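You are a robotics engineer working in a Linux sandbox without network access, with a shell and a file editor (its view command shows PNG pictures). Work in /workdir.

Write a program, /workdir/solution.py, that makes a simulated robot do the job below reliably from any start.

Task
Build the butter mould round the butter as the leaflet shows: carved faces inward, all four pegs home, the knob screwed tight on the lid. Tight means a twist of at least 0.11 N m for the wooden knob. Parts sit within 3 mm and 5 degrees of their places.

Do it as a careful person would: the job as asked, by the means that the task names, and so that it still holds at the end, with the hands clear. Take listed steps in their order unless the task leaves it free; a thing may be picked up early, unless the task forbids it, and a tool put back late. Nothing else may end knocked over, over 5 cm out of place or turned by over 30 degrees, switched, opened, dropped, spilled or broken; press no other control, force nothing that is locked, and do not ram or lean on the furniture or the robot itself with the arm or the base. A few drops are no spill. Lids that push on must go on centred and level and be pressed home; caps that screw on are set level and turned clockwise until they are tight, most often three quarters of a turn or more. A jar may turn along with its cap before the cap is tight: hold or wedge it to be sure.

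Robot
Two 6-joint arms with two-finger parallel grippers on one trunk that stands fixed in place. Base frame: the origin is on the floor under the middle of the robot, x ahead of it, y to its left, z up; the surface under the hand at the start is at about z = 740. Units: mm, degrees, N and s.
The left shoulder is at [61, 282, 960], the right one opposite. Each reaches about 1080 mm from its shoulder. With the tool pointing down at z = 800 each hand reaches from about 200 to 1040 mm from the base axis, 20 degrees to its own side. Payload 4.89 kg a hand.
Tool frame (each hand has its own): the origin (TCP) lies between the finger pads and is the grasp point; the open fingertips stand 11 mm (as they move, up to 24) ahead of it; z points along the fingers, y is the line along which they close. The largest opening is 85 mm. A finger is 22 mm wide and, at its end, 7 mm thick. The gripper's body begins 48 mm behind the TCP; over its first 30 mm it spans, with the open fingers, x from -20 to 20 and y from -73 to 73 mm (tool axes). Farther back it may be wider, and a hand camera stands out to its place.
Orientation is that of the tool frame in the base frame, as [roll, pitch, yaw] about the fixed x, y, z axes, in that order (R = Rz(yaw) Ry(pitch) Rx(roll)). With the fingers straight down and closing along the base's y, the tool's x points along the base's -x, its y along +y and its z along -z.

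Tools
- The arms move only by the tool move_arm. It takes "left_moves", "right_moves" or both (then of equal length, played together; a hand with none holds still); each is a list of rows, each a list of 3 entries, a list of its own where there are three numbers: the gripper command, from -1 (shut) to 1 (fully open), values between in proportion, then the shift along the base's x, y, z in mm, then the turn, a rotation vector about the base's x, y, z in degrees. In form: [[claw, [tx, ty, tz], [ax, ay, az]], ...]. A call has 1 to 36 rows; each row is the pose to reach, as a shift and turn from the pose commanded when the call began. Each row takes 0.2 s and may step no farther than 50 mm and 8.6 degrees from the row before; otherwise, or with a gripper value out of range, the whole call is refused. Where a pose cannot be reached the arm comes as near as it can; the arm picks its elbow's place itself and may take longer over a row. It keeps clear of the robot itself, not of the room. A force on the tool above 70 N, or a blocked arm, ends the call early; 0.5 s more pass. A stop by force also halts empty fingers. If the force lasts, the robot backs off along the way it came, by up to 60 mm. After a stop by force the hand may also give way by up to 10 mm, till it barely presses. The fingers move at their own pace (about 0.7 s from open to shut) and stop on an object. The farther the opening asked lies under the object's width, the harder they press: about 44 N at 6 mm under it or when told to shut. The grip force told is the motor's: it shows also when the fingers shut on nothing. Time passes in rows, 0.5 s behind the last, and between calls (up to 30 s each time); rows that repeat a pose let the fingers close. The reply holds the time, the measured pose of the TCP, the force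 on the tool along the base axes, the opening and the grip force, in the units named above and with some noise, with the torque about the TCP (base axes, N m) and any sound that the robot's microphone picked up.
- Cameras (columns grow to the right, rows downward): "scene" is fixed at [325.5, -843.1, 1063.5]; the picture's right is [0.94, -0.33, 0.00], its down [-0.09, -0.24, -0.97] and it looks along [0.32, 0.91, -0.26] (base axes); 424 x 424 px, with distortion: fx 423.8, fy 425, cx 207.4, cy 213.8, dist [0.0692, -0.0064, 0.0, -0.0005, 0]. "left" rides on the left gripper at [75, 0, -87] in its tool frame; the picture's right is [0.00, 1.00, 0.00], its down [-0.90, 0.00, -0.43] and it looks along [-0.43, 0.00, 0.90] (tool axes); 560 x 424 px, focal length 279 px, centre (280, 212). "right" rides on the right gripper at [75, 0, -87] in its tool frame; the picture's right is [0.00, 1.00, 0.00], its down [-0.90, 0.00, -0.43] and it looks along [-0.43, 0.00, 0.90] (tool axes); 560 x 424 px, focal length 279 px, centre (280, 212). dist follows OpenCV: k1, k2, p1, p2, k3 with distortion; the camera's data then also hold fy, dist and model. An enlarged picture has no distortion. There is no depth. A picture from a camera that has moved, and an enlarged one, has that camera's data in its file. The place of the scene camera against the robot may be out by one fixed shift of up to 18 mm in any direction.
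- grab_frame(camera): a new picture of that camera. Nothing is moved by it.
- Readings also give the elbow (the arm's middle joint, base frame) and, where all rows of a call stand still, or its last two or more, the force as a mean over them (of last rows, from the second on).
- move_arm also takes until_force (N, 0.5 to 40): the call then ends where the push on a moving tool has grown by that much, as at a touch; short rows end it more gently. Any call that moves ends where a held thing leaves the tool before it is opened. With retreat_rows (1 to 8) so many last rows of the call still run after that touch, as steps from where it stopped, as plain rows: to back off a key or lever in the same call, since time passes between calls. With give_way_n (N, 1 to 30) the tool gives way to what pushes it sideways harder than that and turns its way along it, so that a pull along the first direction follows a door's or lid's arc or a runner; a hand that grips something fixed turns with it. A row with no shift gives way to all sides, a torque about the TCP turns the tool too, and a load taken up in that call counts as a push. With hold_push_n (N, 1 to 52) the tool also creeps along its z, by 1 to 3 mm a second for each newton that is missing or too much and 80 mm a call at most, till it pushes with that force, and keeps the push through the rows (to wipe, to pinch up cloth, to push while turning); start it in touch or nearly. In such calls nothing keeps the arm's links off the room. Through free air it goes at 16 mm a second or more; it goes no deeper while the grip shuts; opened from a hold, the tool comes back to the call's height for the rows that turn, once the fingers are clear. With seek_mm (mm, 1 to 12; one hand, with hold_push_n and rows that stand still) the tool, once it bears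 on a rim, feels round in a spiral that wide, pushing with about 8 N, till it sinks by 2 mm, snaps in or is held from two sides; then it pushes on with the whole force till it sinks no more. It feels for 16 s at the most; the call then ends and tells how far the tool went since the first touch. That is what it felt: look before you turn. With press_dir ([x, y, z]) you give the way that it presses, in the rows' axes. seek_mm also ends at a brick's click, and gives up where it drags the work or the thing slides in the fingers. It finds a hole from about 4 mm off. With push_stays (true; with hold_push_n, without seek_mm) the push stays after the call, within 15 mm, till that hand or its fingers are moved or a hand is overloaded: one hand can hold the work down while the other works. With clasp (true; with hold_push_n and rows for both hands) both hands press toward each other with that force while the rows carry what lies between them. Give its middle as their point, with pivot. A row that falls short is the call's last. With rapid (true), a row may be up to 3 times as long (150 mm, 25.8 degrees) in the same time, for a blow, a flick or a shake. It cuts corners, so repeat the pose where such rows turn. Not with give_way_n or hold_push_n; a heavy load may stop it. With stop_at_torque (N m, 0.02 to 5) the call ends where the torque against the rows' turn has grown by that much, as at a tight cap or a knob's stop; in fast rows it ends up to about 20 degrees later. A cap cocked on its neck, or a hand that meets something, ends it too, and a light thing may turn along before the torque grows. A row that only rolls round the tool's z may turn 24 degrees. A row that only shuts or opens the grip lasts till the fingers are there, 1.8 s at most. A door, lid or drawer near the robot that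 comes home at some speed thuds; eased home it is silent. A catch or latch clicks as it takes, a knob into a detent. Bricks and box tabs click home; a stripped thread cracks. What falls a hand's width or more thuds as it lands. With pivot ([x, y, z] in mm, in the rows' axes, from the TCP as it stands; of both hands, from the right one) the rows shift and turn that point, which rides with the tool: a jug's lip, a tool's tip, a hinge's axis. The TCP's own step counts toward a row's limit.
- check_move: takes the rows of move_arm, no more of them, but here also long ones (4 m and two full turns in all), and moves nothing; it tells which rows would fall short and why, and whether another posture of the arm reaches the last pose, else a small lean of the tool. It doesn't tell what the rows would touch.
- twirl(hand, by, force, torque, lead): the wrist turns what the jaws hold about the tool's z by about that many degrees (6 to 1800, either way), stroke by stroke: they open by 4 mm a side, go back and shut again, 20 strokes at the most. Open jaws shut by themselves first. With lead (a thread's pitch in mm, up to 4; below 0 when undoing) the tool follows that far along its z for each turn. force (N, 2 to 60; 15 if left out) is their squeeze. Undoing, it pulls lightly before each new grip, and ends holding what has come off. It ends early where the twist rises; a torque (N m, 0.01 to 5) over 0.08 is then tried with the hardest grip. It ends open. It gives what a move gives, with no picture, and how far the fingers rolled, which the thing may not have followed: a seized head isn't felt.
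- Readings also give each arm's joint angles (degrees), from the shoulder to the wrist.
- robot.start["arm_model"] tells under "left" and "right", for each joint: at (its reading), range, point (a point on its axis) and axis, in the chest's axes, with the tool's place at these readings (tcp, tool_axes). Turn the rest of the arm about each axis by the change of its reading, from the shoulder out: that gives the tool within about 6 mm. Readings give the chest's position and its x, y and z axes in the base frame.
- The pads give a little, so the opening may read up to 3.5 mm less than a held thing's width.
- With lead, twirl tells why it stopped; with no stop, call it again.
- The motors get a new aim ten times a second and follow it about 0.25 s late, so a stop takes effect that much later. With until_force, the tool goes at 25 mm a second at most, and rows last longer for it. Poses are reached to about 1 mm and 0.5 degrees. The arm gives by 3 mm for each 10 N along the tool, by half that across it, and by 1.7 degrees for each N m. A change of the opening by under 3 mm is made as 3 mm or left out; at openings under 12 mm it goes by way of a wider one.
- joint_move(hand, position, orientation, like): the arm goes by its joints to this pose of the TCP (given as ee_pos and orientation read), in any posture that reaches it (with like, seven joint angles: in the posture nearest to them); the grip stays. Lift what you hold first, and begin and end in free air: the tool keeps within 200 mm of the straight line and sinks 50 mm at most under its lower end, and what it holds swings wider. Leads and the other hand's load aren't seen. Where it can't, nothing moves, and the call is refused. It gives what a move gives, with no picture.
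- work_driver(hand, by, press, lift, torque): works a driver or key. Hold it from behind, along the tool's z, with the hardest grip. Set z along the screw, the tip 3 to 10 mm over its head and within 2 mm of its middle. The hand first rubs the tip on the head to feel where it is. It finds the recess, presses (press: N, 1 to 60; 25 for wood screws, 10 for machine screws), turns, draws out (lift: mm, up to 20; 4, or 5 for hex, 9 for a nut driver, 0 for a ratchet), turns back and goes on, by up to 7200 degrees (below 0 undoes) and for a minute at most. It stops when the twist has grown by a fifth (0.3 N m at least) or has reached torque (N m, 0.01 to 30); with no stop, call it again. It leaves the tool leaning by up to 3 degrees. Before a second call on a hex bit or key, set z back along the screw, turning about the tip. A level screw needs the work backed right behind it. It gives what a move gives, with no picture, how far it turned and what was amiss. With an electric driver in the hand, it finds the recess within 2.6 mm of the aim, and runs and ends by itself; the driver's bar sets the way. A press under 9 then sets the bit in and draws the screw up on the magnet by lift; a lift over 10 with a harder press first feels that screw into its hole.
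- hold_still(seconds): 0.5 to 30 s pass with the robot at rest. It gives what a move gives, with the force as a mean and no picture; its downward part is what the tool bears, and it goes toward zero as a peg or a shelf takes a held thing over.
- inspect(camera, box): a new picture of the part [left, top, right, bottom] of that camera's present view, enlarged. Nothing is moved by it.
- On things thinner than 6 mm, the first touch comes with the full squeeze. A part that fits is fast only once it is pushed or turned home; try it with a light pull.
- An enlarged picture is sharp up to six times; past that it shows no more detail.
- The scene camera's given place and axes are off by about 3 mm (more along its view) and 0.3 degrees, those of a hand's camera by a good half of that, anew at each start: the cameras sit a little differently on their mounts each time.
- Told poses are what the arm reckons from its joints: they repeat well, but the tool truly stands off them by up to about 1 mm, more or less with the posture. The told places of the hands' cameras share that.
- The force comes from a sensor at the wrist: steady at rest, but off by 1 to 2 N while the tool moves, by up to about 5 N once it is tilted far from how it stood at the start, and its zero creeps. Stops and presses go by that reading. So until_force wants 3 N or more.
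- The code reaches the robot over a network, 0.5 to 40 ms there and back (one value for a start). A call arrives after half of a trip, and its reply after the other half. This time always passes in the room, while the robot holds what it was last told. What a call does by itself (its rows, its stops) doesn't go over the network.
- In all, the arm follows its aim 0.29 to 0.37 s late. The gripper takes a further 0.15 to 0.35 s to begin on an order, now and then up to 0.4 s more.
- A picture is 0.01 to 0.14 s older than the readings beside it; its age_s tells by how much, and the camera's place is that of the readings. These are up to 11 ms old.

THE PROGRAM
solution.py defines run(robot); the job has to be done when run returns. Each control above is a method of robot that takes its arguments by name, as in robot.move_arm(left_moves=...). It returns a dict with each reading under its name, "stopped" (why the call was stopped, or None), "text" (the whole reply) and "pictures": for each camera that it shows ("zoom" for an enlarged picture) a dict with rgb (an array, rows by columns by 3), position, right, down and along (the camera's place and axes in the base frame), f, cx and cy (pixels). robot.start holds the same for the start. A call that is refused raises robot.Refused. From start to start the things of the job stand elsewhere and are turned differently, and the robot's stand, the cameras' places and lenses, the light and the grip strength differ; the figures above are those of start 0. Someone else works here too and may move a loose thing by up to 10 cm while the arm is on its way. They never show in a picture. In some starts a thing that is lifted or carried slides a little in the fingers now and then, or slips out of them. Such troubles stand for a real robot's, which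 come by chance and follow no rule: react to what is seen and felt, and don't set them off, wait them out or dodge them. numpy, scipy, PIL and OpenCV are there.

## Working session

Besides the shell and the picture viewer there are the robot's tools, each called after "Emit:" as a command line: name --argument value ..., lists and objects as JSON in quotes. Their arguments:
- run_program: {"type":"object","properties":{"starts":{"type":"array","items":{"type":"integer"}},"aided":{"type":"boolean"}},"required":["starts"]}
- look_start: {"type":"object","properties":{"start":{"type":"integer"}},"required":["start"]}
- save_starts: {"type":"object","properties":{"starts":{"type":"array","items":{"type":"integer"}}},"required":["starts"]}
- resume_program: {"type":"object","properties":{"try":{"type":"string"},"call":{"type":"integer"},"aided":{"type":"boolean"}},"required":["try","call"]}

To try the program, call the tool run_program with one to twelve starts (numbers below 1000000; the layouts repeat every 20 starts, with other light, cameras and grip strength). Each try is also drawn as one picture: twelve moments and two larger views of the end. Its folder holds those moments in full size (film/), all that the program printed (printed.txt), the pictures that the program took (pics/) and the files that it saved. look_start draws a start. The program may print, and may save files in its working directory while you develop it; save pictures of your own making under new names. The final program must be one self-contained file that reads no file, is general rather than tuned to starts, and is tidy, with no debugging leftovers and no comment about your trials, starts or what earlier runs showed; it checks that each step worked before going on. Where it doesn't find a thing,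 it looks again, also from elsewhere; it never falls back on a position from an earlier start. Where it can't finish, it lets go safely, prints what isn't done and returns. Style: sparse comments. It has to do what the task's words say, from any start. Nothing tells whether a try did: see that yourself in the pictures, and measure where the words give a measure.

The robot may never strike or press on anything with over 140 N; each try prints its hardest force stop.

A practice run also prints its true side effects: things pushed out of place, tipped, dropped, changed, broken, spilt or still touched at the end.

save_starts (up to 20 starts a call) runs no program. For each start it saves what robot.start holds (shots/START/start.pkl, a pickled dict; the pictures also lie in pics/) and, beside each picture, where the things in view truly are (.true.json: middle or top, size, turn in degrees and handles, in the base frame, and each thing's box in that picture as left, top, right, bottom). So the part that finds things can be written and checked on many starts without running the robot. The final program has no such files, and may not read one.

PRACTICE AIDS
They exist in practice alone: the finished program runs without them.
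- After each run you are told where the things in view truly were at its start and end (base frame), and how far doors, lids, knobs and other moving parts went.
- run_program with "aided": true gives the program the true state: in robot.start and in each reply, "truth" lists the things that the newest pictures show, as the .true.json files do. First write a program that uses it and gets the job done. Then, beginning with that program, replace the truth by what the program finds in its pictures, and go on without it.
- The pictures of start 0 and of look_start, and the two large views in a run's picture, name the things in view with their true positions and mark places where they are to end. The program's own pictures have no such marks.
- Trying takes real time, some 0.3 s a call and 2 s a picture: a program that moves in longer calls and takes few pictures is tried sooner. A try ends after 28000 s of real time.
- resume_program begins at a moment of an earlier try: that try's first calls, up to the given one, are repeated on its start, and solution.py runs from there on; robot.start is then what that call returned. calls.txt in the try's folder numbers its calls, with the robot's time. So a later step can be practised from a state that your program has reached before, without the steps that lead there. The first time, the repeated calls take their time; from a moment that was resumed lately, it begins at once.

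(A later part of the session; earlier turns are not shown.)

```bash
cd /workdir; ls; wc src/*.py; cat build.sh; cat src/a_geometry.py
```

```text
build.sh
log.txt
pics
runs
shots
solution.py
src
src_030
start0
tmp
v001.pkl
v002.pkl
v003.pkl
v004.pkl
v005.pkl
v006.pkl
v007.pkl
v008.pkl
v009.pkl
v010.pkl
v011.pkl
v012.pkl
v013.pkl
v014.pkl
v015.pkl
v016.pkl
v017.pkl
v018.pkl
v019.pkl
v020.pkl
v021.pkl
v022.pkl
v023.pkl
v024.pkl
v025.pkl
v026.pkl
v027.pkl
v028.pkl
v029.pkl
v030.pkl
v031.pkl
v032.pkl
v033.pkl
v034.pkl
v035.pkl
v036.pkl
v037.pkl
v038.pkl
v039.pkl
  285  1414 11091 src/a_geometry.py
  448  2694 22948 src/b_vision.py
  256  1366 11658 src/c_hand.py
  129   835  6319 src/c_parts.py
  595  3156 27797 src/d_job.py
   95   695  5458 src/z_debug.py
 1808 10160 85271 total
#!/bin/bash
cd /workdir
cat src/a_geometry.py src/b_vision.py src/c_parts.py src/c_hand.py src/d_job.py > solution.py
[ "$1" = final ] || cat src/z_debug.py >> solution.py
[ -n "$2" ] && cat $2 >> solution.py
python3 -c "import solution" && wc -l solution.py
"""Builds the butter mould: end boards, butter, carved sides, pegs, lid, knob.

Parts are found and measured by fitting the edges of their models to hand-camera pictures.
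Poses are 4 x 4 matrices in mm, angles are in degrees. A part's origin is the middle of its
foot. A hand's frame is its tool frame turned so that z is up when the fingers point down.
"""
import collections
import contextlib
import functools
import itertools

import cv2
import numpy as np
from scipy.optimize import least_squares
from scipy.spatial import ConvexHull
from scipy.spatial.transform import Rotation

TABLE = 740.0
FLIP = np.diag([-1.0, 1.0, -1.0, 1.0])
inv = np.linalg.inv
norm = np.linalg.norm


class Trouble(Exception):
    """A step did not work."""


class GiveUp(Exception):
    """A step did not work, and trying it again would not help."""


class Dropped(Trouble):
    """A part has left the fingers."""

    def __init__(self, kind, at):
        super().__init__("the %s slipped out of the fingers" % kind.name)
        self.kind, self.at = kind, at


# ---------------------------------------------------------------- geometry

def pose(x=0.0, y=0.0, z=0.0, yaw=0.0, pitch=0.0, roll=0.0):
    result = np.eye(4)
    result[:3, :3] = Rotation.from_euler("xyz", [roll, pitch, yaw], degrees=True).as_matrix()
    result[:3, 3] = x, y, z
    return result


def nudge(step):
    """Poses from rows of a shift and a rotation vector."""
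    step = np.asarray(step, float)
    result = np.zeros(step.shape[:-1] + (4, 4))
    result[..., :3, :3] = Rotation.from_rotvec(step[..., 3:], degrees=True).as_matrix()
    result[..., :3, 3] = step[..., :3]
    result[..., 3, 3] = 1
    return result


def carry(frame, points):
    return np.asarray(points, float) @ frame[:3, :3].T + frame[:3, 3]


def carry_all(frames, points):
    return points @ frames[:, :3, :3].transpose(0, 2, 1) + frames[:, None, :3, 3]


def raised(frame, height):
    return pose(z=height) @ frame


def yaw_of(frame):
    return np.degrees(np.arctan2(-frame[0, 1], frame[1, 1]))


def tilt_of(frame):
    return np.degrees(np.arccos(np.clip(frame[2, 2], -1, 1)))


def turn_of(frame):
    return Rotation.from_matrix(frame[:3, :3]).as_rotvec(degrees=True)


def wrap(angle, period=360.0):
    return (angle + period / 2) % period - period / 2


def apart(a, b):
    return norm(a[:2, 3] - b[:2, 3])


def alike(a, b):
    return norm((a - b)[:3, 3]) < 12 and norm(turn_of(a @ inv(b))) < 20


def box(xs, ys, zs):
    return np.array(list(itertools.product(xs, ys, zs)), float)


def both(half):
    return -half, half


def rounded_box(xs, ys, zs, radius):
    directions = turned([(np.cos(angle), np.sin(angle)) for angle in np.radians(np.arange(-90, 91, 30))], 12)
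    core = box(*[(low + radius, high - radius) for low, high in (xs, ys, zs)])
    return (core[:, None] + radius * directions).reshape(-1, 3)


def ring(rx, ry, count):
    angles = np.linspace(0, 2 * np.pi, count, endpoint=False)
    return np.column_stack([rx * np.cos(angles), ry * np.sin(angles)])


def turned(profile, count):
    return np.array([(x, y, z) for radius, z in profile for x, y in ring(radius, radius, count)])


def rectangle(xs, ys):
    return np.array([(xs[0], ys[0]), (xs[1], ys[0]), (xs[1], ys[1]), (xs[0], ys[1])], float)


def planes_of(points):
    return np.unique(ConvexHull(points).equations.round(5), axis=0)


def hidden_by(planes, eye, points):
    """Which of the lines from the eye to the points pass through a convex solid."""
    start = planes[:, :3] @ eye + planes[:, 3]
    rate = (points - eye) @ planes[:, :3].T
    crossing = -start / np.where(np.abs(rate) < 1e-9, 1e-9, rate)
    enter = np.where(rate < 0, crossing, 0).max(1)
    leave = np.where(rate >= 0, crossing, 1).min(1)
    return (np.minimum(leave, 1) - np.maximum(enter, 0)) * norm(points - eye, axis=1) > 0.6


class Shape:
    """Convex solids, outlines drawn on their faces, and sample points along all their edges.

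    A mark is (frame, outline): the outline lies in the frame's xy plane and faces along its z.
    The core is a cloud of inner points, at which the colour is checked.
    """

    def __init__(self, stuff, solids, marks=()):
        self.stuff = stuff
        self.corners = np.vstack(solids)
        low, high = self.corners.min(0), self.corners.max(0)
        self.middle = (low + high) / 2
        self.bounds = box(*zip(low, high))
        self.solids = [planes_of(points) for points in solids]
        cloud = np.random.default_rng(0).uniform(low, high, (200, 3))
        self.core = np.array([point for point in cloud if self._within(self.solids, point)])
        rows = []
        for index, points in enumerate(solids):
            others = self.solids[:index] + self.solids[index + 1:]
            for edge in self._hull_edges(points):
                rows += [row for row in self._samples(*edge) if not self._within(others, row[0])]
        for frame, outline in marks:
            points = carry(frame, np.column_stack([outline, np.zeros(len(outline))]))
            for start, end in zip(points, np.roll(points, 1, axis=0)):
                rows += self._samples(start, end, frame[:3, 2], frame[:3, 2], True)
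        self.points, self.along, self.left, self.right, self.sharp = map(np.array, zip(*rows))

    @staticmethod
    def _hull_edges(points):
        hull = ConvexHull(points)
        for face, neighbours in enumerate(hull.neighbors):
            for other in neighbours[neighbours > face]:
                left, right = hull.equations[face, :3], hull.equations[other, :3]
                if left @ right < 0.9999:
                    start, end = points[np.intersect1d(hull.simplices[face], hull.simplices[other])]
                    yield start, end, left, right, left @ right < 0.5

    @staticmethod
    def _samples(start, end, left, right, sharp):
        length = norm(end - start)
        count = int(2.2 * np.sqrt(length)) if length > 5 else 1
        return [(start + (end - start) * (k + 1) / (count + 1), (end - start) / length, left, right, sharp)
                for k in range(count)]

    @staticmethod
    def _within(solids, point):
        return any((planes[:, :3] @ point + planes[:, 3]).max() < 0.05 for planes in solids)

    def holds(self, at, points):
        """Which of the points lie inside the shape when it is at that pose."""
        local = carry(inv(at), points)
        near = np.flatnonzero(((local > self.bounds[0]) & (local < self.bounds[-1])).all(1))
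        inside = np.zeros(len(points), bool)
        for planes in self.solids if len(near) else ():
            inside[near] |= (local[near] @ planes[:, :3].T + planes[:, 3]).max(1) < 0
        return inside

    def seen_from(self, eye):
        """Indices of the samples on outlines and creases that an eye in the shape's frame sees."""
        ray = eye - self.points
        ray /= norm(ray, axis=1, keepdims=True)
        left, right = (ray * self.left).sum(1), (ray * self.right).sum(1)
        creases = self.sharp & (left > 0.06) & (right > 0.06)
        index = np.flatnonzero(((left > 0) != (right > 0)) | creases)
        for planes in self.solids:
            index = index[~hidden_by(planes, eye, self.points[index] + 0.1 * ray[index])]
        return index


def share_inside(points, things):
    """The share of the points that lie inside any of the things, which are shapes with their poses."""
    return np.mean(sum((shape.holds(at, points) for shape, at in things), np.zeros(len(points))) > 0)


def carving(frame):
    spots = [((0, 0), 4.0, 4.0)] + [(centre, 3.75, 3.75) for centre in ring(11.6, 11.6, 8)]
    spots += [((sx * x, y), 3.5, 2.25) for sx in (-1, 1) for x in (25.1, 33.1, 41.1) for y in both(4.2)]
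    return [(frame, ring(rx * 1.05, ry * 1.05, 8) + centre) for centre, rx, ry in spots]


def mirrored(points, axis):
    flipped = points.copy()
    flipped[:, axis] *= -1
    return [points, flipped]


MARBLE_TOP, BASE_TOP, LID_TOP = 22.0, 32.5, 22.3
SLOT_X, SIDE_Y, HOLE_Y = 68.0, 36.0, 50.5
BOARD_HEIGHT, TENON_TOP, TENON_TIP, SHANK = 75.0, 51.8, 71.0, 33.0

SLAB = Shape("stone", [box(both(115), both(92), (0, MARBLE_TOP))])
BED = Shape(
    "stone",
    [np.vstack([box(both(115), both(92), (0, 21.5)), box(both(114.5), both(91.5), [MARBLE_TOP])]),
     np.vstack([box(both(59.5), both(27.7), (22, 31)), box(both(58), both(27.7), [BASE_TOP])]),
     *mirrored(np.vstack([box((76, 90), both(27.7), (22, 31)), box((77.5, 90), both(27.7), [BASE_TOP])]), 0)],
    carving(pose(z=BASE_TOP)))
END = Shape(
    "wood",
    [box(both(8), both(28), (0, BOARD_HEIGHT)),
     *mirrored(np.vstack([box(both(8), (28, 67.5), (24, TENON_TOP)), box(both(5.6), [TENON_TIP], (26.4, 49.4))]), 1)],
    [(pose(y=y, z=TENON_TOP), rectangle(both(4), both(6))) for y in both(HOLE_Y)])
SIDE = Shape(
    "wood",
    [box(both(98), both(8), (0, BOARD_HEIGHT))],
    [(pose(x, y, 37.5, roll=-90 * np.sign(y)), rectangle(both(8.5), both(14.5)))
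     for x in both(SLOT_X) for y in both(8)])
CARVED_FACE = Shape("carving", [box(both(50), (-8, -7.99), (20, 55))], carving(pose(y=-8, z=37.5, roll=90)))
BUTTER = Shape("butter", [rounded_box(both(56.7), both(25.6), (0, 55), 6)])
PEG = Shape(
    "walnut",
    [rounded_box(both(11), both(5.5), (SHANK, 77), 1.5),
     np.vstack([box(both(3.7), both(5.5), (9.5, SHANK)), box(both(2.4), both(3), [0])])])
LID = Shape(
    "wood",
    [np.vstack([box(both(59), both(27), (3, LID_TOP)), box(both(56), both(24), [0])]),
     turned([(4, LID_TOP), (4, 32.8), (2.8, 34)], 12)])
KNOB = Shape(
    "walnut",
    [turned([(11.2, 14), (17.2, 20), (17.9, 22), (17.9, 33), (16.6, 36.3), (13, 38)], 32),
     turned([(12, 0), (11.2, 14)], 24)])


def finger_reach(width):
    """How far the fingertips stand ahead of the grasp point."""
    return np.sqrt(57.0 ** 2 - (width / 2 - 6) ** 2) - 32.8


def gripper_solids(width):
    half, tip = width / 2, -finger_reach(width)
    finger = [
        box(both(11.5), (half + 0.3, half + 14), (tip - 0.5, tip + 40)),
        box(both(14.5), (half - 1, half + 33), (tip + 38, tip + 60)),
        np.vstack([box(both(20), (half - 1, half + 14), [tip + 52]), box(both(20), (4, 22), [90])]),
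        np.vstack([box(both(18), (half + 16, half + 33), [tip + 48]), box(both(18), (50, 78), (65, 95))])]
    body = np.vstack([box(both(14), both(25), [49]), box(both(22), both(42), (70, 100))])
    return [body] + [solid for points in finger for solid in mirrored(points, 1)]


@functools.lru_cache(None)
def hand_points(width):
    """Points on the outside of the fingers, the gripper and the camera."""
    half, tip = width / 2, -finger_reach(width)
    finger = [box((-11, -4, 4, 11), (half, half + min(7 + rise / 3, 14)), [tip + rise]) for rise in range(0, 40, 6)]
    finger += [box((-16, 0, 16), (half + 14, min(half + 33, 76)), [tip + rise]) for rise in (45, 60, 75)]
    return np.vstack(mirrored(np.vstack(finger), 1) + [
        box((-14, 0, 14), (-24, -8, 8, 24), [48]), box(both(21), range(-60, 61, 20), [78]),
        turned([(45, z) for z in (100, 130, 160, 190)], 10), box((-100, -78, -56), (-25, 0, 25), (80, 100, 125))])
```

```bash
cd /workdir; cat src/b_vision.py
```

```text
# ---------------------------------------------------------------- vision

SEEN, SURE = 0.5, 0.62


def lookup(image, pixels):
    flat = (pixels.reshape(1, -1, 2) - 0.5).astype(np.float32)
    chunks = [cv2.remap(image, flat[:, k:k + 30000], None, cv2.INTER_LINEAR)
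              for k in range(0, flat.shape[1], 30000)]
    return np.concatenate(chunks, axis=1).reshape(pixels.shape[:-1] + image.shape[2:])


def edge_field(image, blur, spread):
    """Edge directions as doubled angles, with a length near 1 at any clear edge."""
    smooth = cv2.GaussianBlur(image, (0, 0), blur)
    gy, gx = np.gradient(smooth, axis=(0, 1))
    xx, yy, xy = (gx * gx).sum(2), (gy * gy).sum(2), (gx * gy).sum(2)
    floor = (1.2 + 0.016 * smooth.mean(2)) ** 2
    field = np.dstack([xx - yy, 2 * xy]) / (xx + yy + floor)[..., None]
    return cv2.GaussianBlur(field, (0, 0), spread)


def hue_of(image):
    """Redness and yellowness of each pixel, taking the greyest things in view as neutral."""
    logs = np.log(image + 4)
    hue = logs[..., :2] - logs[..., 1:]
    lit = hue[image[..., 1] >= min(50, np.median(image[..., 1]))]
    warmth = lit.sum(1)
    return np.moveaxis(hue - np.median(lit[warmth <= np.percentile(warmth, 40)], axis=0), 2, 0)


def doubled(normals):
    return np.stack([normals[..., 0] ** 2 - normals[..., 1] ** 2, 2 * normals[..., 0] * normals[..., 1]], -1)


class View:
    """A picture, the camera's pose, and the gripper that hides a part of it."""

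    def __init__(self, picture, mount, hand, width):
        self.rgb = picture["rgb"].astype(np.float32)
        self.size = np.array(self.rgb.shape[1::-1])
        self.focal = picture["f"]
        self.centre = np.array([picture["cx"], picture["cy"]])
        self.told = np.eye(4)
        self.told[:3, :3] = Rotation.from_matrix(
            np.column_stack([picture[axis] for axis in ("right", "down", "along")])).as_matrix()
        self.told[:3, 3] = picture["position"]
        self.camera = self.told @ mount
        self.hand, self.width = hand, width
        self.gripper = [planes_of(points) for points in gripper_solids(width)]
        self.smooth = cv2.GaussianBlur(self.rgb, (0, 0), 0.9)
        self.field = edge_field(self.rgb, 1.1, 2.5)
        self.hue = hue_of(self.smooth)

    def project(self, points, camera=None):
        camera = self.camera if camera is None else camera
        local = (points - camera[:3, 3]) @ camera[:3, :3]
        return self.centre + self.focal * local[..., :2] / np.maximum(local[..., 2:], 1)

    def cells(self, pixels):
        return tuple(np.clip(pixels[..., axis], 0, self.size[axis] - 1).astype(int) for axis in (1, 0))

    def clear(self, points, others=()):
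        """Which points are in the picture with nothing in front of them."""
        pixels = self.project(points)
        keep = ((pixels > 4) & (pixels < self.size - 4)).all(1)
        for solids, frame in [(self.gripper, self.hand)] + [(shape.solids, at) for shape, at in others]:
            back = inv(frame)
            eye, local = carry(back, self.camera[:3, 3]), carry(back, points)
            for planes in solids:
                keep &= ~hidden_by(planes, eye, local)
        return keep

    def samples(self, shape, at, others=()):
        """The shape's visible edge points, in its own frame, and the edges' normals in the picture."""
        index = shape.seen_from(carry(inv(at), self.camera[:3, 3]))
        index = index[self.clear(carry(at, shape.points[index]), others)]
        points = shape.points[index]
        run = self.project(carry(at, points + 0.5 * shape.along[index])) - self.project(carry(at, points))
        length = norm(run, axis=1)
        share = np.minimum(1, length / (0.7 * length.max(initial=1e-9)))
        keep = np.diff(np.floor(np.cumsum(share)), prepend=0) > 0
        return points[keep], (run[:, ::-1] * (1, -1))[keep] / length[keep, None]

    def edges(self, pixels, normals, reach):
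        """The offset along each normal to the likeliest edge, and how clear that edge is (0 to 1)."""
        steps = np.arange(-reach - 1.5, reach + 1.6, 0.5)
        profile = lookup(self.smooth, pixels[:, None] + steps[:, None] * normals[:, None])
        slope = norm(profile[:, 4:] - profile[:, :-4], axis=2) / 2
        slope /= 1.2 + 0.016 * profile.mean((1, 2))[:, None]
        before, here, after = slope[:, :-2], slope[:, 1:-1], slope[:, 2:]
        steps = steps[3:-3]
        worth = np.where((here >= before) & (here > after), np.sqrt(here) * np.exp(-(steps / reach) ** 2), 0)
        rows, best = np.arange(len(pixels)), worth.argmax(1)
        before, here, after = before[rows, best], here[rows, best], after[rows, best]
        offset = steps[best] + np.clip(0.25 * (after - before) / (2 * here - before - after + 1e-6), -0.25, 0.25)
        return offset, np.where(worth[rows, best] > 0, here ** 2 / (here ** 2 + 0.6), 0)

    def blind(self):
        """The pixels at the picture's border or behind the gripper."""
        mask = np.ones(self.size[::-1], np.uint8)
        mask[2:-2, 2:-2] = 0
        for points in gripper_solids(self.width):
            pixels = np.clip(self.project(carry(self.hand, points)), -5000, 5000)
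            cv2.fillConvexPoly(mask, cv2.convexHull(pixels.astype(np.int32)), 1)
        return cv2.dilate(mask, np.ones((5, 5))) > 0

    def bare(self):
        """The pixels that show the bare table, which is grey and rather dark."""
        light = self.smooth.mean(2)
        grey = ~self.blind & (cv2.blur(np.hypot(*self.hue), (3, 3)) < 0.13)
        table = grey & (light < 1.65 * np.percentile(light[grey], 35)) if grey.any() else grey
        table, white = (cv2.morphologyEx(mask.astype(np.uint8), cv2.MORPH_OPEN, np.ones((5, 5)))
                        for mask in (table, grey & ~table))
        return table > cv2.morphologyEx(white, cv2.MORPH_CLOSE, np.ones((25, 25)))

    def paper(self):
        return ~self.blind & ~self.bare & (np.hypot(*self.hue) < 0.16)

    def likeness(self, stuff):
        """How well each pixel's hue fits the material (0 to 1)."""
        red, yellow = self.hue
        margin = {"wood": np.minimum(yellow - 0.01, yellow - red + 0.06),
                  "butter": yellow - 2 * red,
                  "walnut": np.minimum(red - 0.07, red - 0.55 * yellow)}.get(stuff, np.ones_like(red))
        return np.clip(margin / 0.07, 0, 1).astype(np.float32)


class Fit:
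    """A shape's pose as fitted to views, with the share of its edges that were found."""

    def __init__(self, at, score=0.0, matches=()):
        self.at, self.score, self.matches = at, score, matches
        self.count = sum(len(match[0]) for match in matches)


def refine(views, shape, frame, rest, step, sigma, others):
    """Fits the pose frame @ nudge(step) @ rest; sigma is how far each of the six may stray."""
    free = np.flatnonzero(sigma)
    probes = np.vstack([np.zeros(6), 0.05 * np.eye(6)[free]])
    prior = 4.0 / sigma[free] ** 2
    step = step.copy()
    for index, reach in enumerate((5, 4, 3, 2.5, 2, 2, 2)):
        at = frame @ nudge(step) @ rest
        if index in (0, 2, 5):
            samples = [(view, *view.samples(shape, at, others)) for view in views]
            samples = [sample for sample in samples if len(sample[1]) >= 12]
            if not samples:
                return Fit(at)
        poses, rows = frame @ nudge(step + probes) @ rest, []
        for view, points, normals in samples:
            pixels = view.project(carry_all(poses, points))
            offset, clarity = view.edges(pixels[0], normals, reach)
            tolerance = 1.0 + 0.25 * view.focal / norm(carry(at, shape.middle) - view.camera[:3, 3])
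            rows.append((offset, clarity, ((pixels[1:] - pixels[0]) * normals).sum(2).T / 0.05,
                         pixels[0] + offset[:, None] * normals, np.full(len(points), tolerance)))
        offset, clarity, slopes, edges, tolerance = map(np.concatenate, zip(*rows))
        change = np.zeros(len(free))
        for _ in range(4):
            miss = offset - slopes @ change
            weight = clarity / (1 + (miss / (0.3 * reach)) ** 2) ** 2
            change = np.linalg.solve(slopes.T @ (weight[:, None] * slopes) + np.diag(prior),
                                     slopes.T @ (weight * offset) - prior * step[free])
        step[free] += change
    _, points, normals = zip(*samples)
    cuts = np.cumsum([len(part) for part in points])[:-1]
    return Fit(frame @ nudge(step) @ rest, np.mean(clarity * np.exp(-(miss / tolerance) ** 2)),
               list(zip(points, normals, np.split(edges, cuts), np.split(weight, cuts))))


def colour_match(views, shape, at, others):
    """How well the inside of the shape's outline has its material's colour (0 to 1)."""
    core = carry(at, shape.core)
    values = np.concatenate([lookup(view.likeness(shape.stuff), view.project(core))[view.clear(core, others)]
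                             for view in views])
    return min(1, values.mean() / 0.7) if len(values) else 1


def fit(view, shape, guess, span, others=(), frame=None, slack=0.0):
    """Searches round the guess, span being the range of each shift and turn in the given frame.

    Those with no span may still give by slack.
    """
    frame = guess if frame is None else frame
    rest = inv(frame) @ guess
    span = np.array(span, float)
    points, normals = view.samples(shape, guess, others)
    if len(points) < 12:
        return Fit(guess)
    points, normals = points[::len(points) // 150 + 1], normals[::len(points) // 150 + 1]
    trials = np.random.default_rng(0).triangular(-1, 0, 1, (min(4000, 25 ** np.count_nonzero(span)), 6)) * span
    poses = frame @ nudge(trials) @ rest
    pixels = view.project(carry_all(poses, points))
    support = (lookup(view.field, pixels) * doubled(normals)).sum(2).mean(1)
    starts = [np.zeros(6)]
    for _ in range(5):
        best = support.argmax()
        starts.append(trials[best])
        support[norm(pixels - pixels[best], axis=2).max(1) < 5] = -1
        if support.max() < 0:
            break
    sigma = np.where(span > 0, span, slack)
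    fits = [refine([view], shape, frame, rest, start, sigma, others) for start in starts]

    def merit(found):
        strayed = norm(view.project(carry(found.at, points)) - view.project(carry(guess, points)), axis=1).mean()
        return found.score * min(1, found.count / len(points)) - min(0.08, 0.02 * strayed)

    best = max(fits, key=merit)
    best.score *= colour_match([view], shape, best.at, others)
    return best


def detect(view, shape, rest, centre, radius, others=(), turns=180, limit=6):
    """Fits of a shape that stands as in rest, shifted and turned to anywhere near the centre."""
    reach = norm(carry(rest, shape.corners)[:, :2], axis=1).max()
    scale = 1.0 if reach < 45 else 2.0
    margin = int(reach / scale) + 4
    ticks = np.arange(-int(radius / scale) - margin, int(radius / scale) + margin + 1) * scale
    grid = np.dstack(np.meshgrid(centre[0] + ticks, centre[1] + ticks))
    index = shape.seen_from(carry(inv(rest), (0, 0, 1e5)))
    points, along = carry(rest, shape.points[index]), shape.along[index] @ rest[:3, :3].T
    level = np.abs(along[:, 2]) < 0.3
    points, along = points[level], along[level, :2] / norm(along[level, :2], axis=1, keepdims=True)

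    def flattened(image, height):
        return lookup(image, view.project(np.dstack([grid, np.full(grid.shape[:2], height)])))

    top = points[:, 2].max()
    tiers = np.round((top - points[:, 2]) / 7)
    size = [cv2.getOptimalDFTSize(len(ticks))] * 2
    layers = []
    for tier in np.unique(tiers):
        if np.mean(tiers == tier) > 0.12:
            field = edge_field(flattened(view.smooth, points[tiers == tier, 2].mean()), 0.8, 0.9)
            layers.append((tiers == tier, np.fft.fft2((field @ (1, 1j)).astype(np.complex64), size)))
    best, best_yaw = np.zeros((len(ticks),) * 2), np.zeros((len(ticks),) * 2)
    for yaw in np.arange(0, turns, np.degrees(2.4 * scale / reach)):
        turn = pose(yaw=yaw)[:2, :2]
        spectrum = 0
        for chosen, layer in layers:
            stamp = np.zeros(size, np.complex64)
            column, row = np.round(points[chosen, :2] @ turn.T / scale).astype(int).T
            np.add.at(stamp, (row, column), -doubled(along[chosen] @ turn.T) @ (1, 1j))
            spectrum = spectrum + layer * np.conj(np.fft.fft2(stamp))
        support = np.fft.ifft2(spectrum).real[:len(ticks), :len(ticks)] / len(points)
        best_yaw[support > best] = yaw
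        best = np.maximum(best, support)
    best *= cv2.blur(flattened(view.likeness(shape.stuff), carry(rest, shape.corners)[:, 2].max()), (5, 5))
    best[norm(grid - centre[:2], axis=2) > radius] = 0
    fits = []
    for _ in range(limit):
        peak = np.unravel_index(best.argmax(), best.shape)
        if best[peak] < 0.12:
            break
        frame = pose(*grid[peak], TABLE, best_yaw[peak])
        best[norm(grid - grid[peak], axis=2) < 9] = 0
        guess = frame @ pose(z=-TABLE) @ rest
        found = fit(view, shape, guess, (5, 5, 0, 0, 0, 5 if turns > 1 else 0), others, frame)
        if found.count:
            fits.append(found)
    fits.sort(key=lambda found: -found.score)
    return [found for k, found in enumerate(fits) if all(apart(found.at, other.at) > 35 for other in fits[:k])]


@functools.lru_cache(None)
def sketches_of(shape):
    """Directions to look from, and for each some edge points, their neighbours along the edge and inner points."""
    rng = np.random.default_rng(0)
    directions = Rotation.random(400, rng).apply((0, 0, 1))
    sketches = []
    for direction in directions:
        index = shape.seen_from(shape.middle + 350 * direction)
        length = np.cumsum(norm(np.cross(shape.along[index], direction), axis=1))
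        index = index[np.searchsorted(length, (np.arange(40) + 0.5) * length[-1] / 40)]
        sketches.append(np.vstack([shape.points[index], shape.points[index] + shape.along[index],
                                   rng.choice(shape.core, 40)]))
    return directions, np.array(sketches) - shape.middle


class Tracer:
    """Rough, quick scores for many poses of a shape's middle in one view."""

    BINS = 12

    def __init__(self, view, shape):
        self.view, self.shape = view, shape
        colour = view.likeness(shape.stuff) * ~view.bare
        field = edge_field(view.rgb, 0.9, 0.6)
        angle = np.arctan2(field[..., 1], field[..., 0]) / (2 * np.pi) * self.BINS
        edges = cv2.Canny(view.smooth.astype(np.uint8), 14, 28, L2gradient=True) > 0
        edges &= (norm(field, axis=2) > 0.35) & (cv2.dilate(colour, np.ones((5, 5))) > 0.6)
        gaps = [~edges | (np.abs(wrap(angle - k, self.BINS)) > 1.1) for k in range(self.BINS)]
        self.distance = np.array([cv2.distanceTransform(gap.astype(np.uint8), cv2.DIST_L2, 5) for gap in gaps])
        self.colour = np.where(view.blind, 0.8, cv2.blur(colour, (3, 3)))

    def score(self, poses, blur):
        view = self.view
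        directions, sketches = sketches_of(self.shape)
        eye = np.einsum("nij,ni->nj", poses[:, :3, :3], view.camera[:3, 3] - poses[:, :3, 3])
        pixels = view.project(carry_all(poses, sketches[(eye @ directions.T).argmax(1)]))
        starts, ends, inner = np.split(pixels, 3, axis=1)
        run, cells = ends - starts, view.cells(starts)
        bins = np.round(np.arctan2(run[..., 0], -run[..., 1]) / np.pi * self.BINS).astype(int) % self.BINS
        edge = np.where(view.blind[cells], 0.4, 1 / (1 + (self.distance[(bins, *cells)] / blur) ** 2))
        return edge.mean(1) * self.colour[view.cells(inner)].mean(1)


def evolve(tracers, spots, others, rng):
    """Poses of the shape's middle, bred from random ones at the spots; the best come first."""
    shape = tracers[0].shape
    corners = shape.corners[::len(shape.corners) // 40 + 1] - shape.middle
    half = shape.bounds[-1] - shape.middle
    stride = np.r_[1, 1, 1, np.minimum(57 / np.sqrt(half ** 2 @ (1 - np.eye(3))), 3)]

    def sunk(poses):
        return np.maximum(TABLE - 2 - (poses[:, 2, :3] @ corners.T).min(1) - poses[:, 2, 3], 0)

    turns = Rotation.random(100000, rng).as_rotvec(degrees=True)
    poses = nudge(np.hstack([rng.choice(spots, len(turns)), turns]))
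    poses = poses[sunk(poses) < 6][:30000]
    if not len(poses):
        return []
    for keep, step in zip((1200, 800, 600, 400, 300, 250, 200, 150, 100, 100), (10, 8, 6, 5, 4, 3, 2.5, 2, 1.5, 1)):
        scores = np.concatenate([np.mean([tracer.score(batch, 1 + step / 2) for tracer in tracers], axis=0)
                                 for batch in np.array_split(poses, len(poses) // 2000 + 1)]) - 0.02 * sunk(poses)
        inner = carry_all(poses, shape.core[:10] - shape.middle).reshape(-1, 3)
        for thing, at in others:
            scores -= thing.holds(at, inner).reshape(len(poses), -1).mean(1)
        poses = poses[np.argsort(-scores)]
        niches = np.round(np.hstack([poses[:, :3, 3] / (norm(half) / 5 + 4), 2.5 * poses[:, 2, :3]]))
        best = poses[np.sort(np.unique(niches, axis=0, return_index=True)[1])[:keep]]
        changes = rng.normal(size=(10 * keep, 6)) * (rng.random((10 * keep, 6)) < 0.5) * step * stride
        poses = np.concatenate([best, np.resize(best, (10 * keep, 4, 4)) @ nudge(changes)])
    return best


def settle(views, shape, middle, others):
    """Fits a shape from a rough pose of its middle: levelled where that fits as well, else free."""
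    rest = pose(*-shape.middle)
    fits = [refine(views, shape, middle, rest, np.zeros(6), np.full(6, 6.0), others)]
    axis = middle[:3, np.abs(middle[2, :3]).argmax()]
    if abs(axis[2]) > 0.97:
        frame = pose(*middle[:3, 3])
        level = nudge(np.r_[0, 0, 0, np.degrees(np.cross(axis, (0, 0, np.sign(axis[2]))))]) @ inv(frame) @ middle
        fits.append(refine(views, shape, frame, level @ rest, np.zeros(6), np.array([6.0, 6, 6, 0, 0, 6]), others))
        fits[-1].score += 0.015
    for found in fits:
        found.score *= colour_match(views, shape, found.at, others)
        found.score *= share_inside(carry(found.at, shape.core), others) < 0.1
    return max(fits, key=lambda found: found.score)


def likely_spots(tracers, centre, spread, rng):
    """Random points round the centre that have the shape's colour in the views."""
    spots = np.column_stack([rng.normal(centre, spread, (600000, 2)), TABLE + 4 + np.abs(rng.normal(0, 55, 600000))])
    cells = [tracer.view.cells(tracer.view.project(spots)) for tracer in tracers]
    seen = np.array([~tracer.view.blind[cell] for tracer, cell in zip(tracers, cells)])
    coloured = np.array([tracer.colour[cell] for tracer, cell in zip(tracers, cells)])
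    return spots[(seen.sum(0) >= 2) & ((seen * coloured).sum(0) > 0.7 * seen.sum(0))]


def search(views, shape, centre, others, limit):
    """Fits of up to limit such shapes that lie in any way near the centre, or else farther off."""
    rng = np.random.default_rng(0)
    tracers = [Tracer(view, shape) for view in views]
    fits = []

    def known(but=None):
        return list(others) + [(shape, found.at) for found in fits if found is not but]

    for spread in (65, 130, 220):
        spots = likely_spots(tracers, centre, spread, rng) if len(fits) < limit else ()
        while len(fits) < limit and len(spots):
            starts = []
            for at in evolve(tracers, spots, known(), rng):
                if len(starts) < 12 and sum(norm((at - other)[:3, 3]) < 15 for other in starts) < 4:
                    starts.append(at)
            best = max([settle(views, shape, at, known()) for at in starts], key=lambda f: f.score, default=None)
            if best is None or best.score < SEEN + 0.06:
                break
            fits.append(best)
    return [settle(views, shape, found.at @ pose(*shape.middle), known(found)) for found in fits]


class Surroundings:
    """What several views tell of the free room round a place."""

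    CELL, SPAN = 5, 420

    def __init__(self, views, centre, bed):
        self.views = views
        self.corner = np.array(centre[:2]) - self.SPAN
        ticks = np.arange(0, 2 * self.SPAN + 1, self.CELL)
        self.grid = np.dstack(np.meshgrid(*(self.corner[:, None] + ticks), [TABLE]))
        bare, seen, paper = (self._in_any(self.grid, mask) for mask in (
            lambda view: view.bare, lambda view: ~view.blind, lambda view: view.paper))
        marble = SLAB.holds(raised(bed, -1), self.grid.reshape(-1, 3)).reshape(bare.shape)
        self.room = self._depth(bare & (self.grid[..., 0] > 230))
        self.cluttered = ~bare & ~marble
        white, known = (cv2.blur(mask.astype(np.float32), (28, 28)) for mask in (paper & self.cluttered, seen))
        leaflet = self.cluttered & (self._depth(white <= 0.62 * known + 0.05) < 80)
        self.leaflet = np.where(leaflet, np.minimum(50 + 2.5 * self._depth(leaflet), 275), 0)

    def _in_any(self, points, mask):
        return np.any([mask(view)[view.cells(view.project(points))] for view in self.views], axis=0)

    def _depth(self, mask):
        return cv2.distanceTransform(np.pad(mask, 1).astype(np.uint8), cv2.DIST_L2, 5)[1:-1, 1:-1] * self.CELL

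    def risk(self, points):
        """A rough count of the points that lie inside something."""
        column, row = np.clip(np.round((points[:, :2] - self.corner) / self.CELL), 0, len(self.grid) - 1).astype(int).T
        height = points[:, 2] - TABLE
        chance = np.interp(height, (20, 24, 40, 46, 85, 95), (1, 0.4, 0.4, 0.1, 0.1, 0)) * self.cluttered[row, column]
        chance[height < self.leaflet[row, column]] = 1
        return chance[~self._in_any(points, lambda view: view.bare)].sum()

    def open_spots(self):
        """The roomiest places on the table."""
        room, spots = self.room.copy(), []
        while len(spots) < 10 and room.max() > 45:
            spots.append(self.grid[np.unravel_index(room.argmax(), room.shape)])
            room[norm(self.grid - spots[-1], axis=2) < 80] = 0
        return spots


def calibrate(views, fits):
    """The camera's offset on its mount and the bed's pose that best explain several views of the bed."""
    start = pose(*fits[0].at[:2, 3], TABLE, yaw_of(fits[0].at))
    sigma = np.array([2, 2, 2, 0.25, 0.25, 0.25, 20, 20, 0.3, 0.08, 0.08, 5])

    def misses(values):
        mount, bed = nudge(values[:6]), start @ nudge(values[6:])
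        rows = []
        for view, found in zip(views, fits):
            points, normals, pixels, weight = found.matches[0]
            miss = ((view.project(carry(bed, points), view.told @ mount) - pixels) * normals).sum(1)
            rows.append(miss * np.sqrt(weight))
        return np.concatenate(rows)

    values = least_squares(lambda v: np.concatenate([misses(v), 3 * v / sigma]), np.zeros(12)).x
    return nudge(values[:6]), start @ nudge(values[6:]), np.sqrt(np.mean(misses(values) ** 2))
```

```bash
cd /workdir; cat src/c_parts.py
```

```text
# ---------------------------------------------------------------- parts

UPRIGHT, HALF_TURN = np.eye(4), pose(yaw=180)
TWO_WAYS, ALL_ROUND = (0, 180), range(0, 360, 30)


class Grip:
    """The hand's pose on a part, the part's width there and how much wider the fingers open.

    A final grip may bring the part into the mould; any other only moves it to a better place.
    """

    def __init__(self, shape, frame, width, margin=16, cost=0, final=False):
        self.frame, self.width, self.margin, self.cost, self.final = frame, width, margin, cost, final
        self.standoff = carry(inv(frame), shape.corners)[:, 2].max() + 30
        wide = hand_points(width + margin)
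        self.sweep = np.vstack([hand_points(width)] + [wide + (0, 0, back) for back in (0, 25, 50)])


def pinches(shape, spot, width, leans=(0,), depth=0.0, past=np.inf, **traits):
    """Grips that close along the spot's y and lean about it to either side.

    The fingertips go depth beyond the spot, but their corners at most past beyond its yz plane.
    """
    grips = []
    for lean, spin in itertools.product(sorted({*leans, *np.negative(leans)}), TWO_WAYS):
        sine, cosine = np.abs(pose(pitch=lean)[[0, 2], 2])
        back = finger_reach(width) - min(depth, (past - 11 * cosine) / (sine + 1e-6))
        grips.append(Grip(shape, pose(yaw=spin) @ spot @ pose(pitch=lean) @ pose(z=back), width, **traits))
    return grips


class Kind:
    """A sort of part.

    At first it stands on one side of the robot, with its foot so high over the table. play is how far
    it may stray on the bed, lies are the ways it can rest on the table and turns those it fits in.
    Its twins are the further changes of pose after which it looks the same.
    """

    def __init__(self, name, shape, count, side, foot, play, grips, lies=(UPRIGHT,), turns=TWO_WAYS,
                 reversible=False, shut=0.0):
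        self.name, self.shape, self.count, self.side = name, shape, count, side
        self.grips, self.turns, self.shut = grips, turns, shut
        self.stored = pose(z=TABLE + foot)
        self.play = np.array([play[0], play[1], 0, 0, 0, play[2]])
        self.round = turns is ALL_ROUND
        self.twins = [pose(yaw=yaw) for yaw in range(0, 180, 30 if self.round else 180)]
        self.twins += reversible * [pose(z=2 * shape.middle[2], pitch=180)]
        centred = [lie @ pose(*-shape.middle, spin) for lie in lies for spin in TWO_WAYS]
        self.rests = [raised(at, -carry(at, shape.corners)[:, 2].min()) for at in centred]


END_BOARD = Kind(
    "end board", END, 2, "right", 8, (1.5, 8, 2),
    pinches(END, pose(z=45, yaw=90), 16, (0, 12, 24), final=True)
    + pinches(END, pose(z=61, yaw=90), 16, (0, 20, 40), margin=12, cost=8, final=True)
    + pinches(END, pose(z=62), 56, (0, 30, 45, 60), depth=5, past=6.5, margin=14, cost=5)
    + pinches(END, pose(z=64), 56, (90,), depth=8, past=6.5, margin=14, cost=60)
    + pinches(END, pose(-6, 50, 37.9, 90, 0, 90), 27.8, margin=14, cost=60)
    + pinches(END, pose(-6, -50, 37.9, 90, 0, 90), 27.8, margin=14, cost=60),
    lies=(UPRIGHT, pose(pitch=90)), reversible=True)
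COLD_BUTTER = Kind(
    "butter", BUTTER, 1, "left", 4, (4, 4, 3),
    pinches(BUTTER, pose(z=22), 48, (0, 12, 24), final=True),
    reversible=True, shut=45.2)
CARVED_SIDE = Kind(
    "carved side", SIDE, 2, "left", 8, (6, 8, 3),
    pinches(SIDE, pose(-15, 0, 47), 16, (0, 12, 24), final=True)
    + pinches(SIDE, pose(-15, 0, 61), 16, (0, 20, 40), margin=12, cost=8, final=True)
    + pinches(SIDE, pose(87.25, 0, 32, 90), 21.5, (60,), past=2, margin=8, cost=40)
    + pinches(SIDE, pose(-87.25, 0, 32, 90), 21.5, (60,), past=2, margin=8, cost=40)
    + pinches(SIDE, pose(0, 5, 37.5, roll=90), 75, margin=10, cost=90)
    + pinches(SIDE, pose(0, -5, 37.5, roll=-90), 75, margin=10, cost=90),
    lies=(UPRIGHT, pose(roll=90)), turns=(0,), reversible=True)
LOCKING_PEG = Kind(
    "peg", PEG, 4, "right", 7, (3, 3, 4),
    pinches(PEG, pose(z=60.5), 11, final=True)
    + pinches(PEG, pose(z=63), 11, (12, 24), cost=1, final=True)
    + pinches(PEG, pose(z=63, yaw=90), 22, (0, 12, 24), margin=10, cost=4, final=True)
    + pinches(PEG, pose(z=67), 11, (35, 45, 55), past=9, margin=14, cost=8, final=True)
    + pinches(PEG, pose(z=48, yaw=90), 22, (35, 45, 55), past=4, margin=12, cost=8, final=True)
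    + pinches(PEG, pose(z=62, yaw=90), 22, (45, 55), past=4, margin=12, cost=14, final=True)
    + pinches(PEG, pose(z=52), 11, (90, 125), depth=8, past=8, margin=12, cost=10)
    + pinches(PEG, pose(z=52, yaw=90), 22, (90, 125), depth=4, past=4, margin=12, cost=10)
    + pinches(PEG, pose(z=19, yaw=90), 7.4, (90, 125), depth=4, past=4, margin=14, cost=20)
    + pinches(PEG, pose(0, 4, 38.5, roll=90), 77, margin=8, cost=30)
    + pinches(PEG, pose(0, -4, 38.5, roll=-90), 77, margin=8, cost=30),
    lies=(pose(roll=90), pose(pitch=90)))
MOULD_LID = Kind(
    "lid", LID, 1, "right", 0, (3, 3, 3),
    pinches(LID, pose(z=12.8), 54, final=True) + pinches(LID, pose(z=14), 54, (12,), cost=5, final=True))
WOODEN_KNOB = Kind(
    "knob", KNOB, 1, "right", 0, (3, 3, 0),
    pinches(KNOB, pose(z=21), 35.5, final=True)
    + pinches(KNOB, pose(z=27.5), 35.5, (20, 35, 50), depth=6, margin=14)
    + pinches(KNOB, pose(z=27.5), 35.5, (75, 100), depth=6, margin=14, cost=60)
    + pinches(KNOB, pose(z=23), 35.5, (122, 135), depth=6, margin=14, cost=60),
    lies=(UPRIGHT, pose(pitch=75)), turns=ALL_ROUND)
MIDDLE_GRIPS = pinches(SIDE, pose(z=47), 16, (0, 12, 24))


class Load:
    """A held part: its grip, its pose in the hand and where it was picked up."""

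    def __init__(self, kind, grip, seat, source):
        self.kind, self.grip, self.seat, self.source = kind, grip, seat, source
        self.for_mould = False


class Piece:
    """A part that is on the bed, and its pose in the bed's frame."""

    def __init__(self, kind, at):
        self.kind, self.at = kind, at
        self.seen = False


class Trail:
    """What is known of the loose parts of one kind.

    leads are the poses they were seen in, room is the free room round them if it was surveyed,
    haunts are places where one was lost and misses the poses of the hand that failed to get one.
    """

    def __init__(self):
        self.leads, self.room, self.haunts, self.misses = [], None, [], []
```

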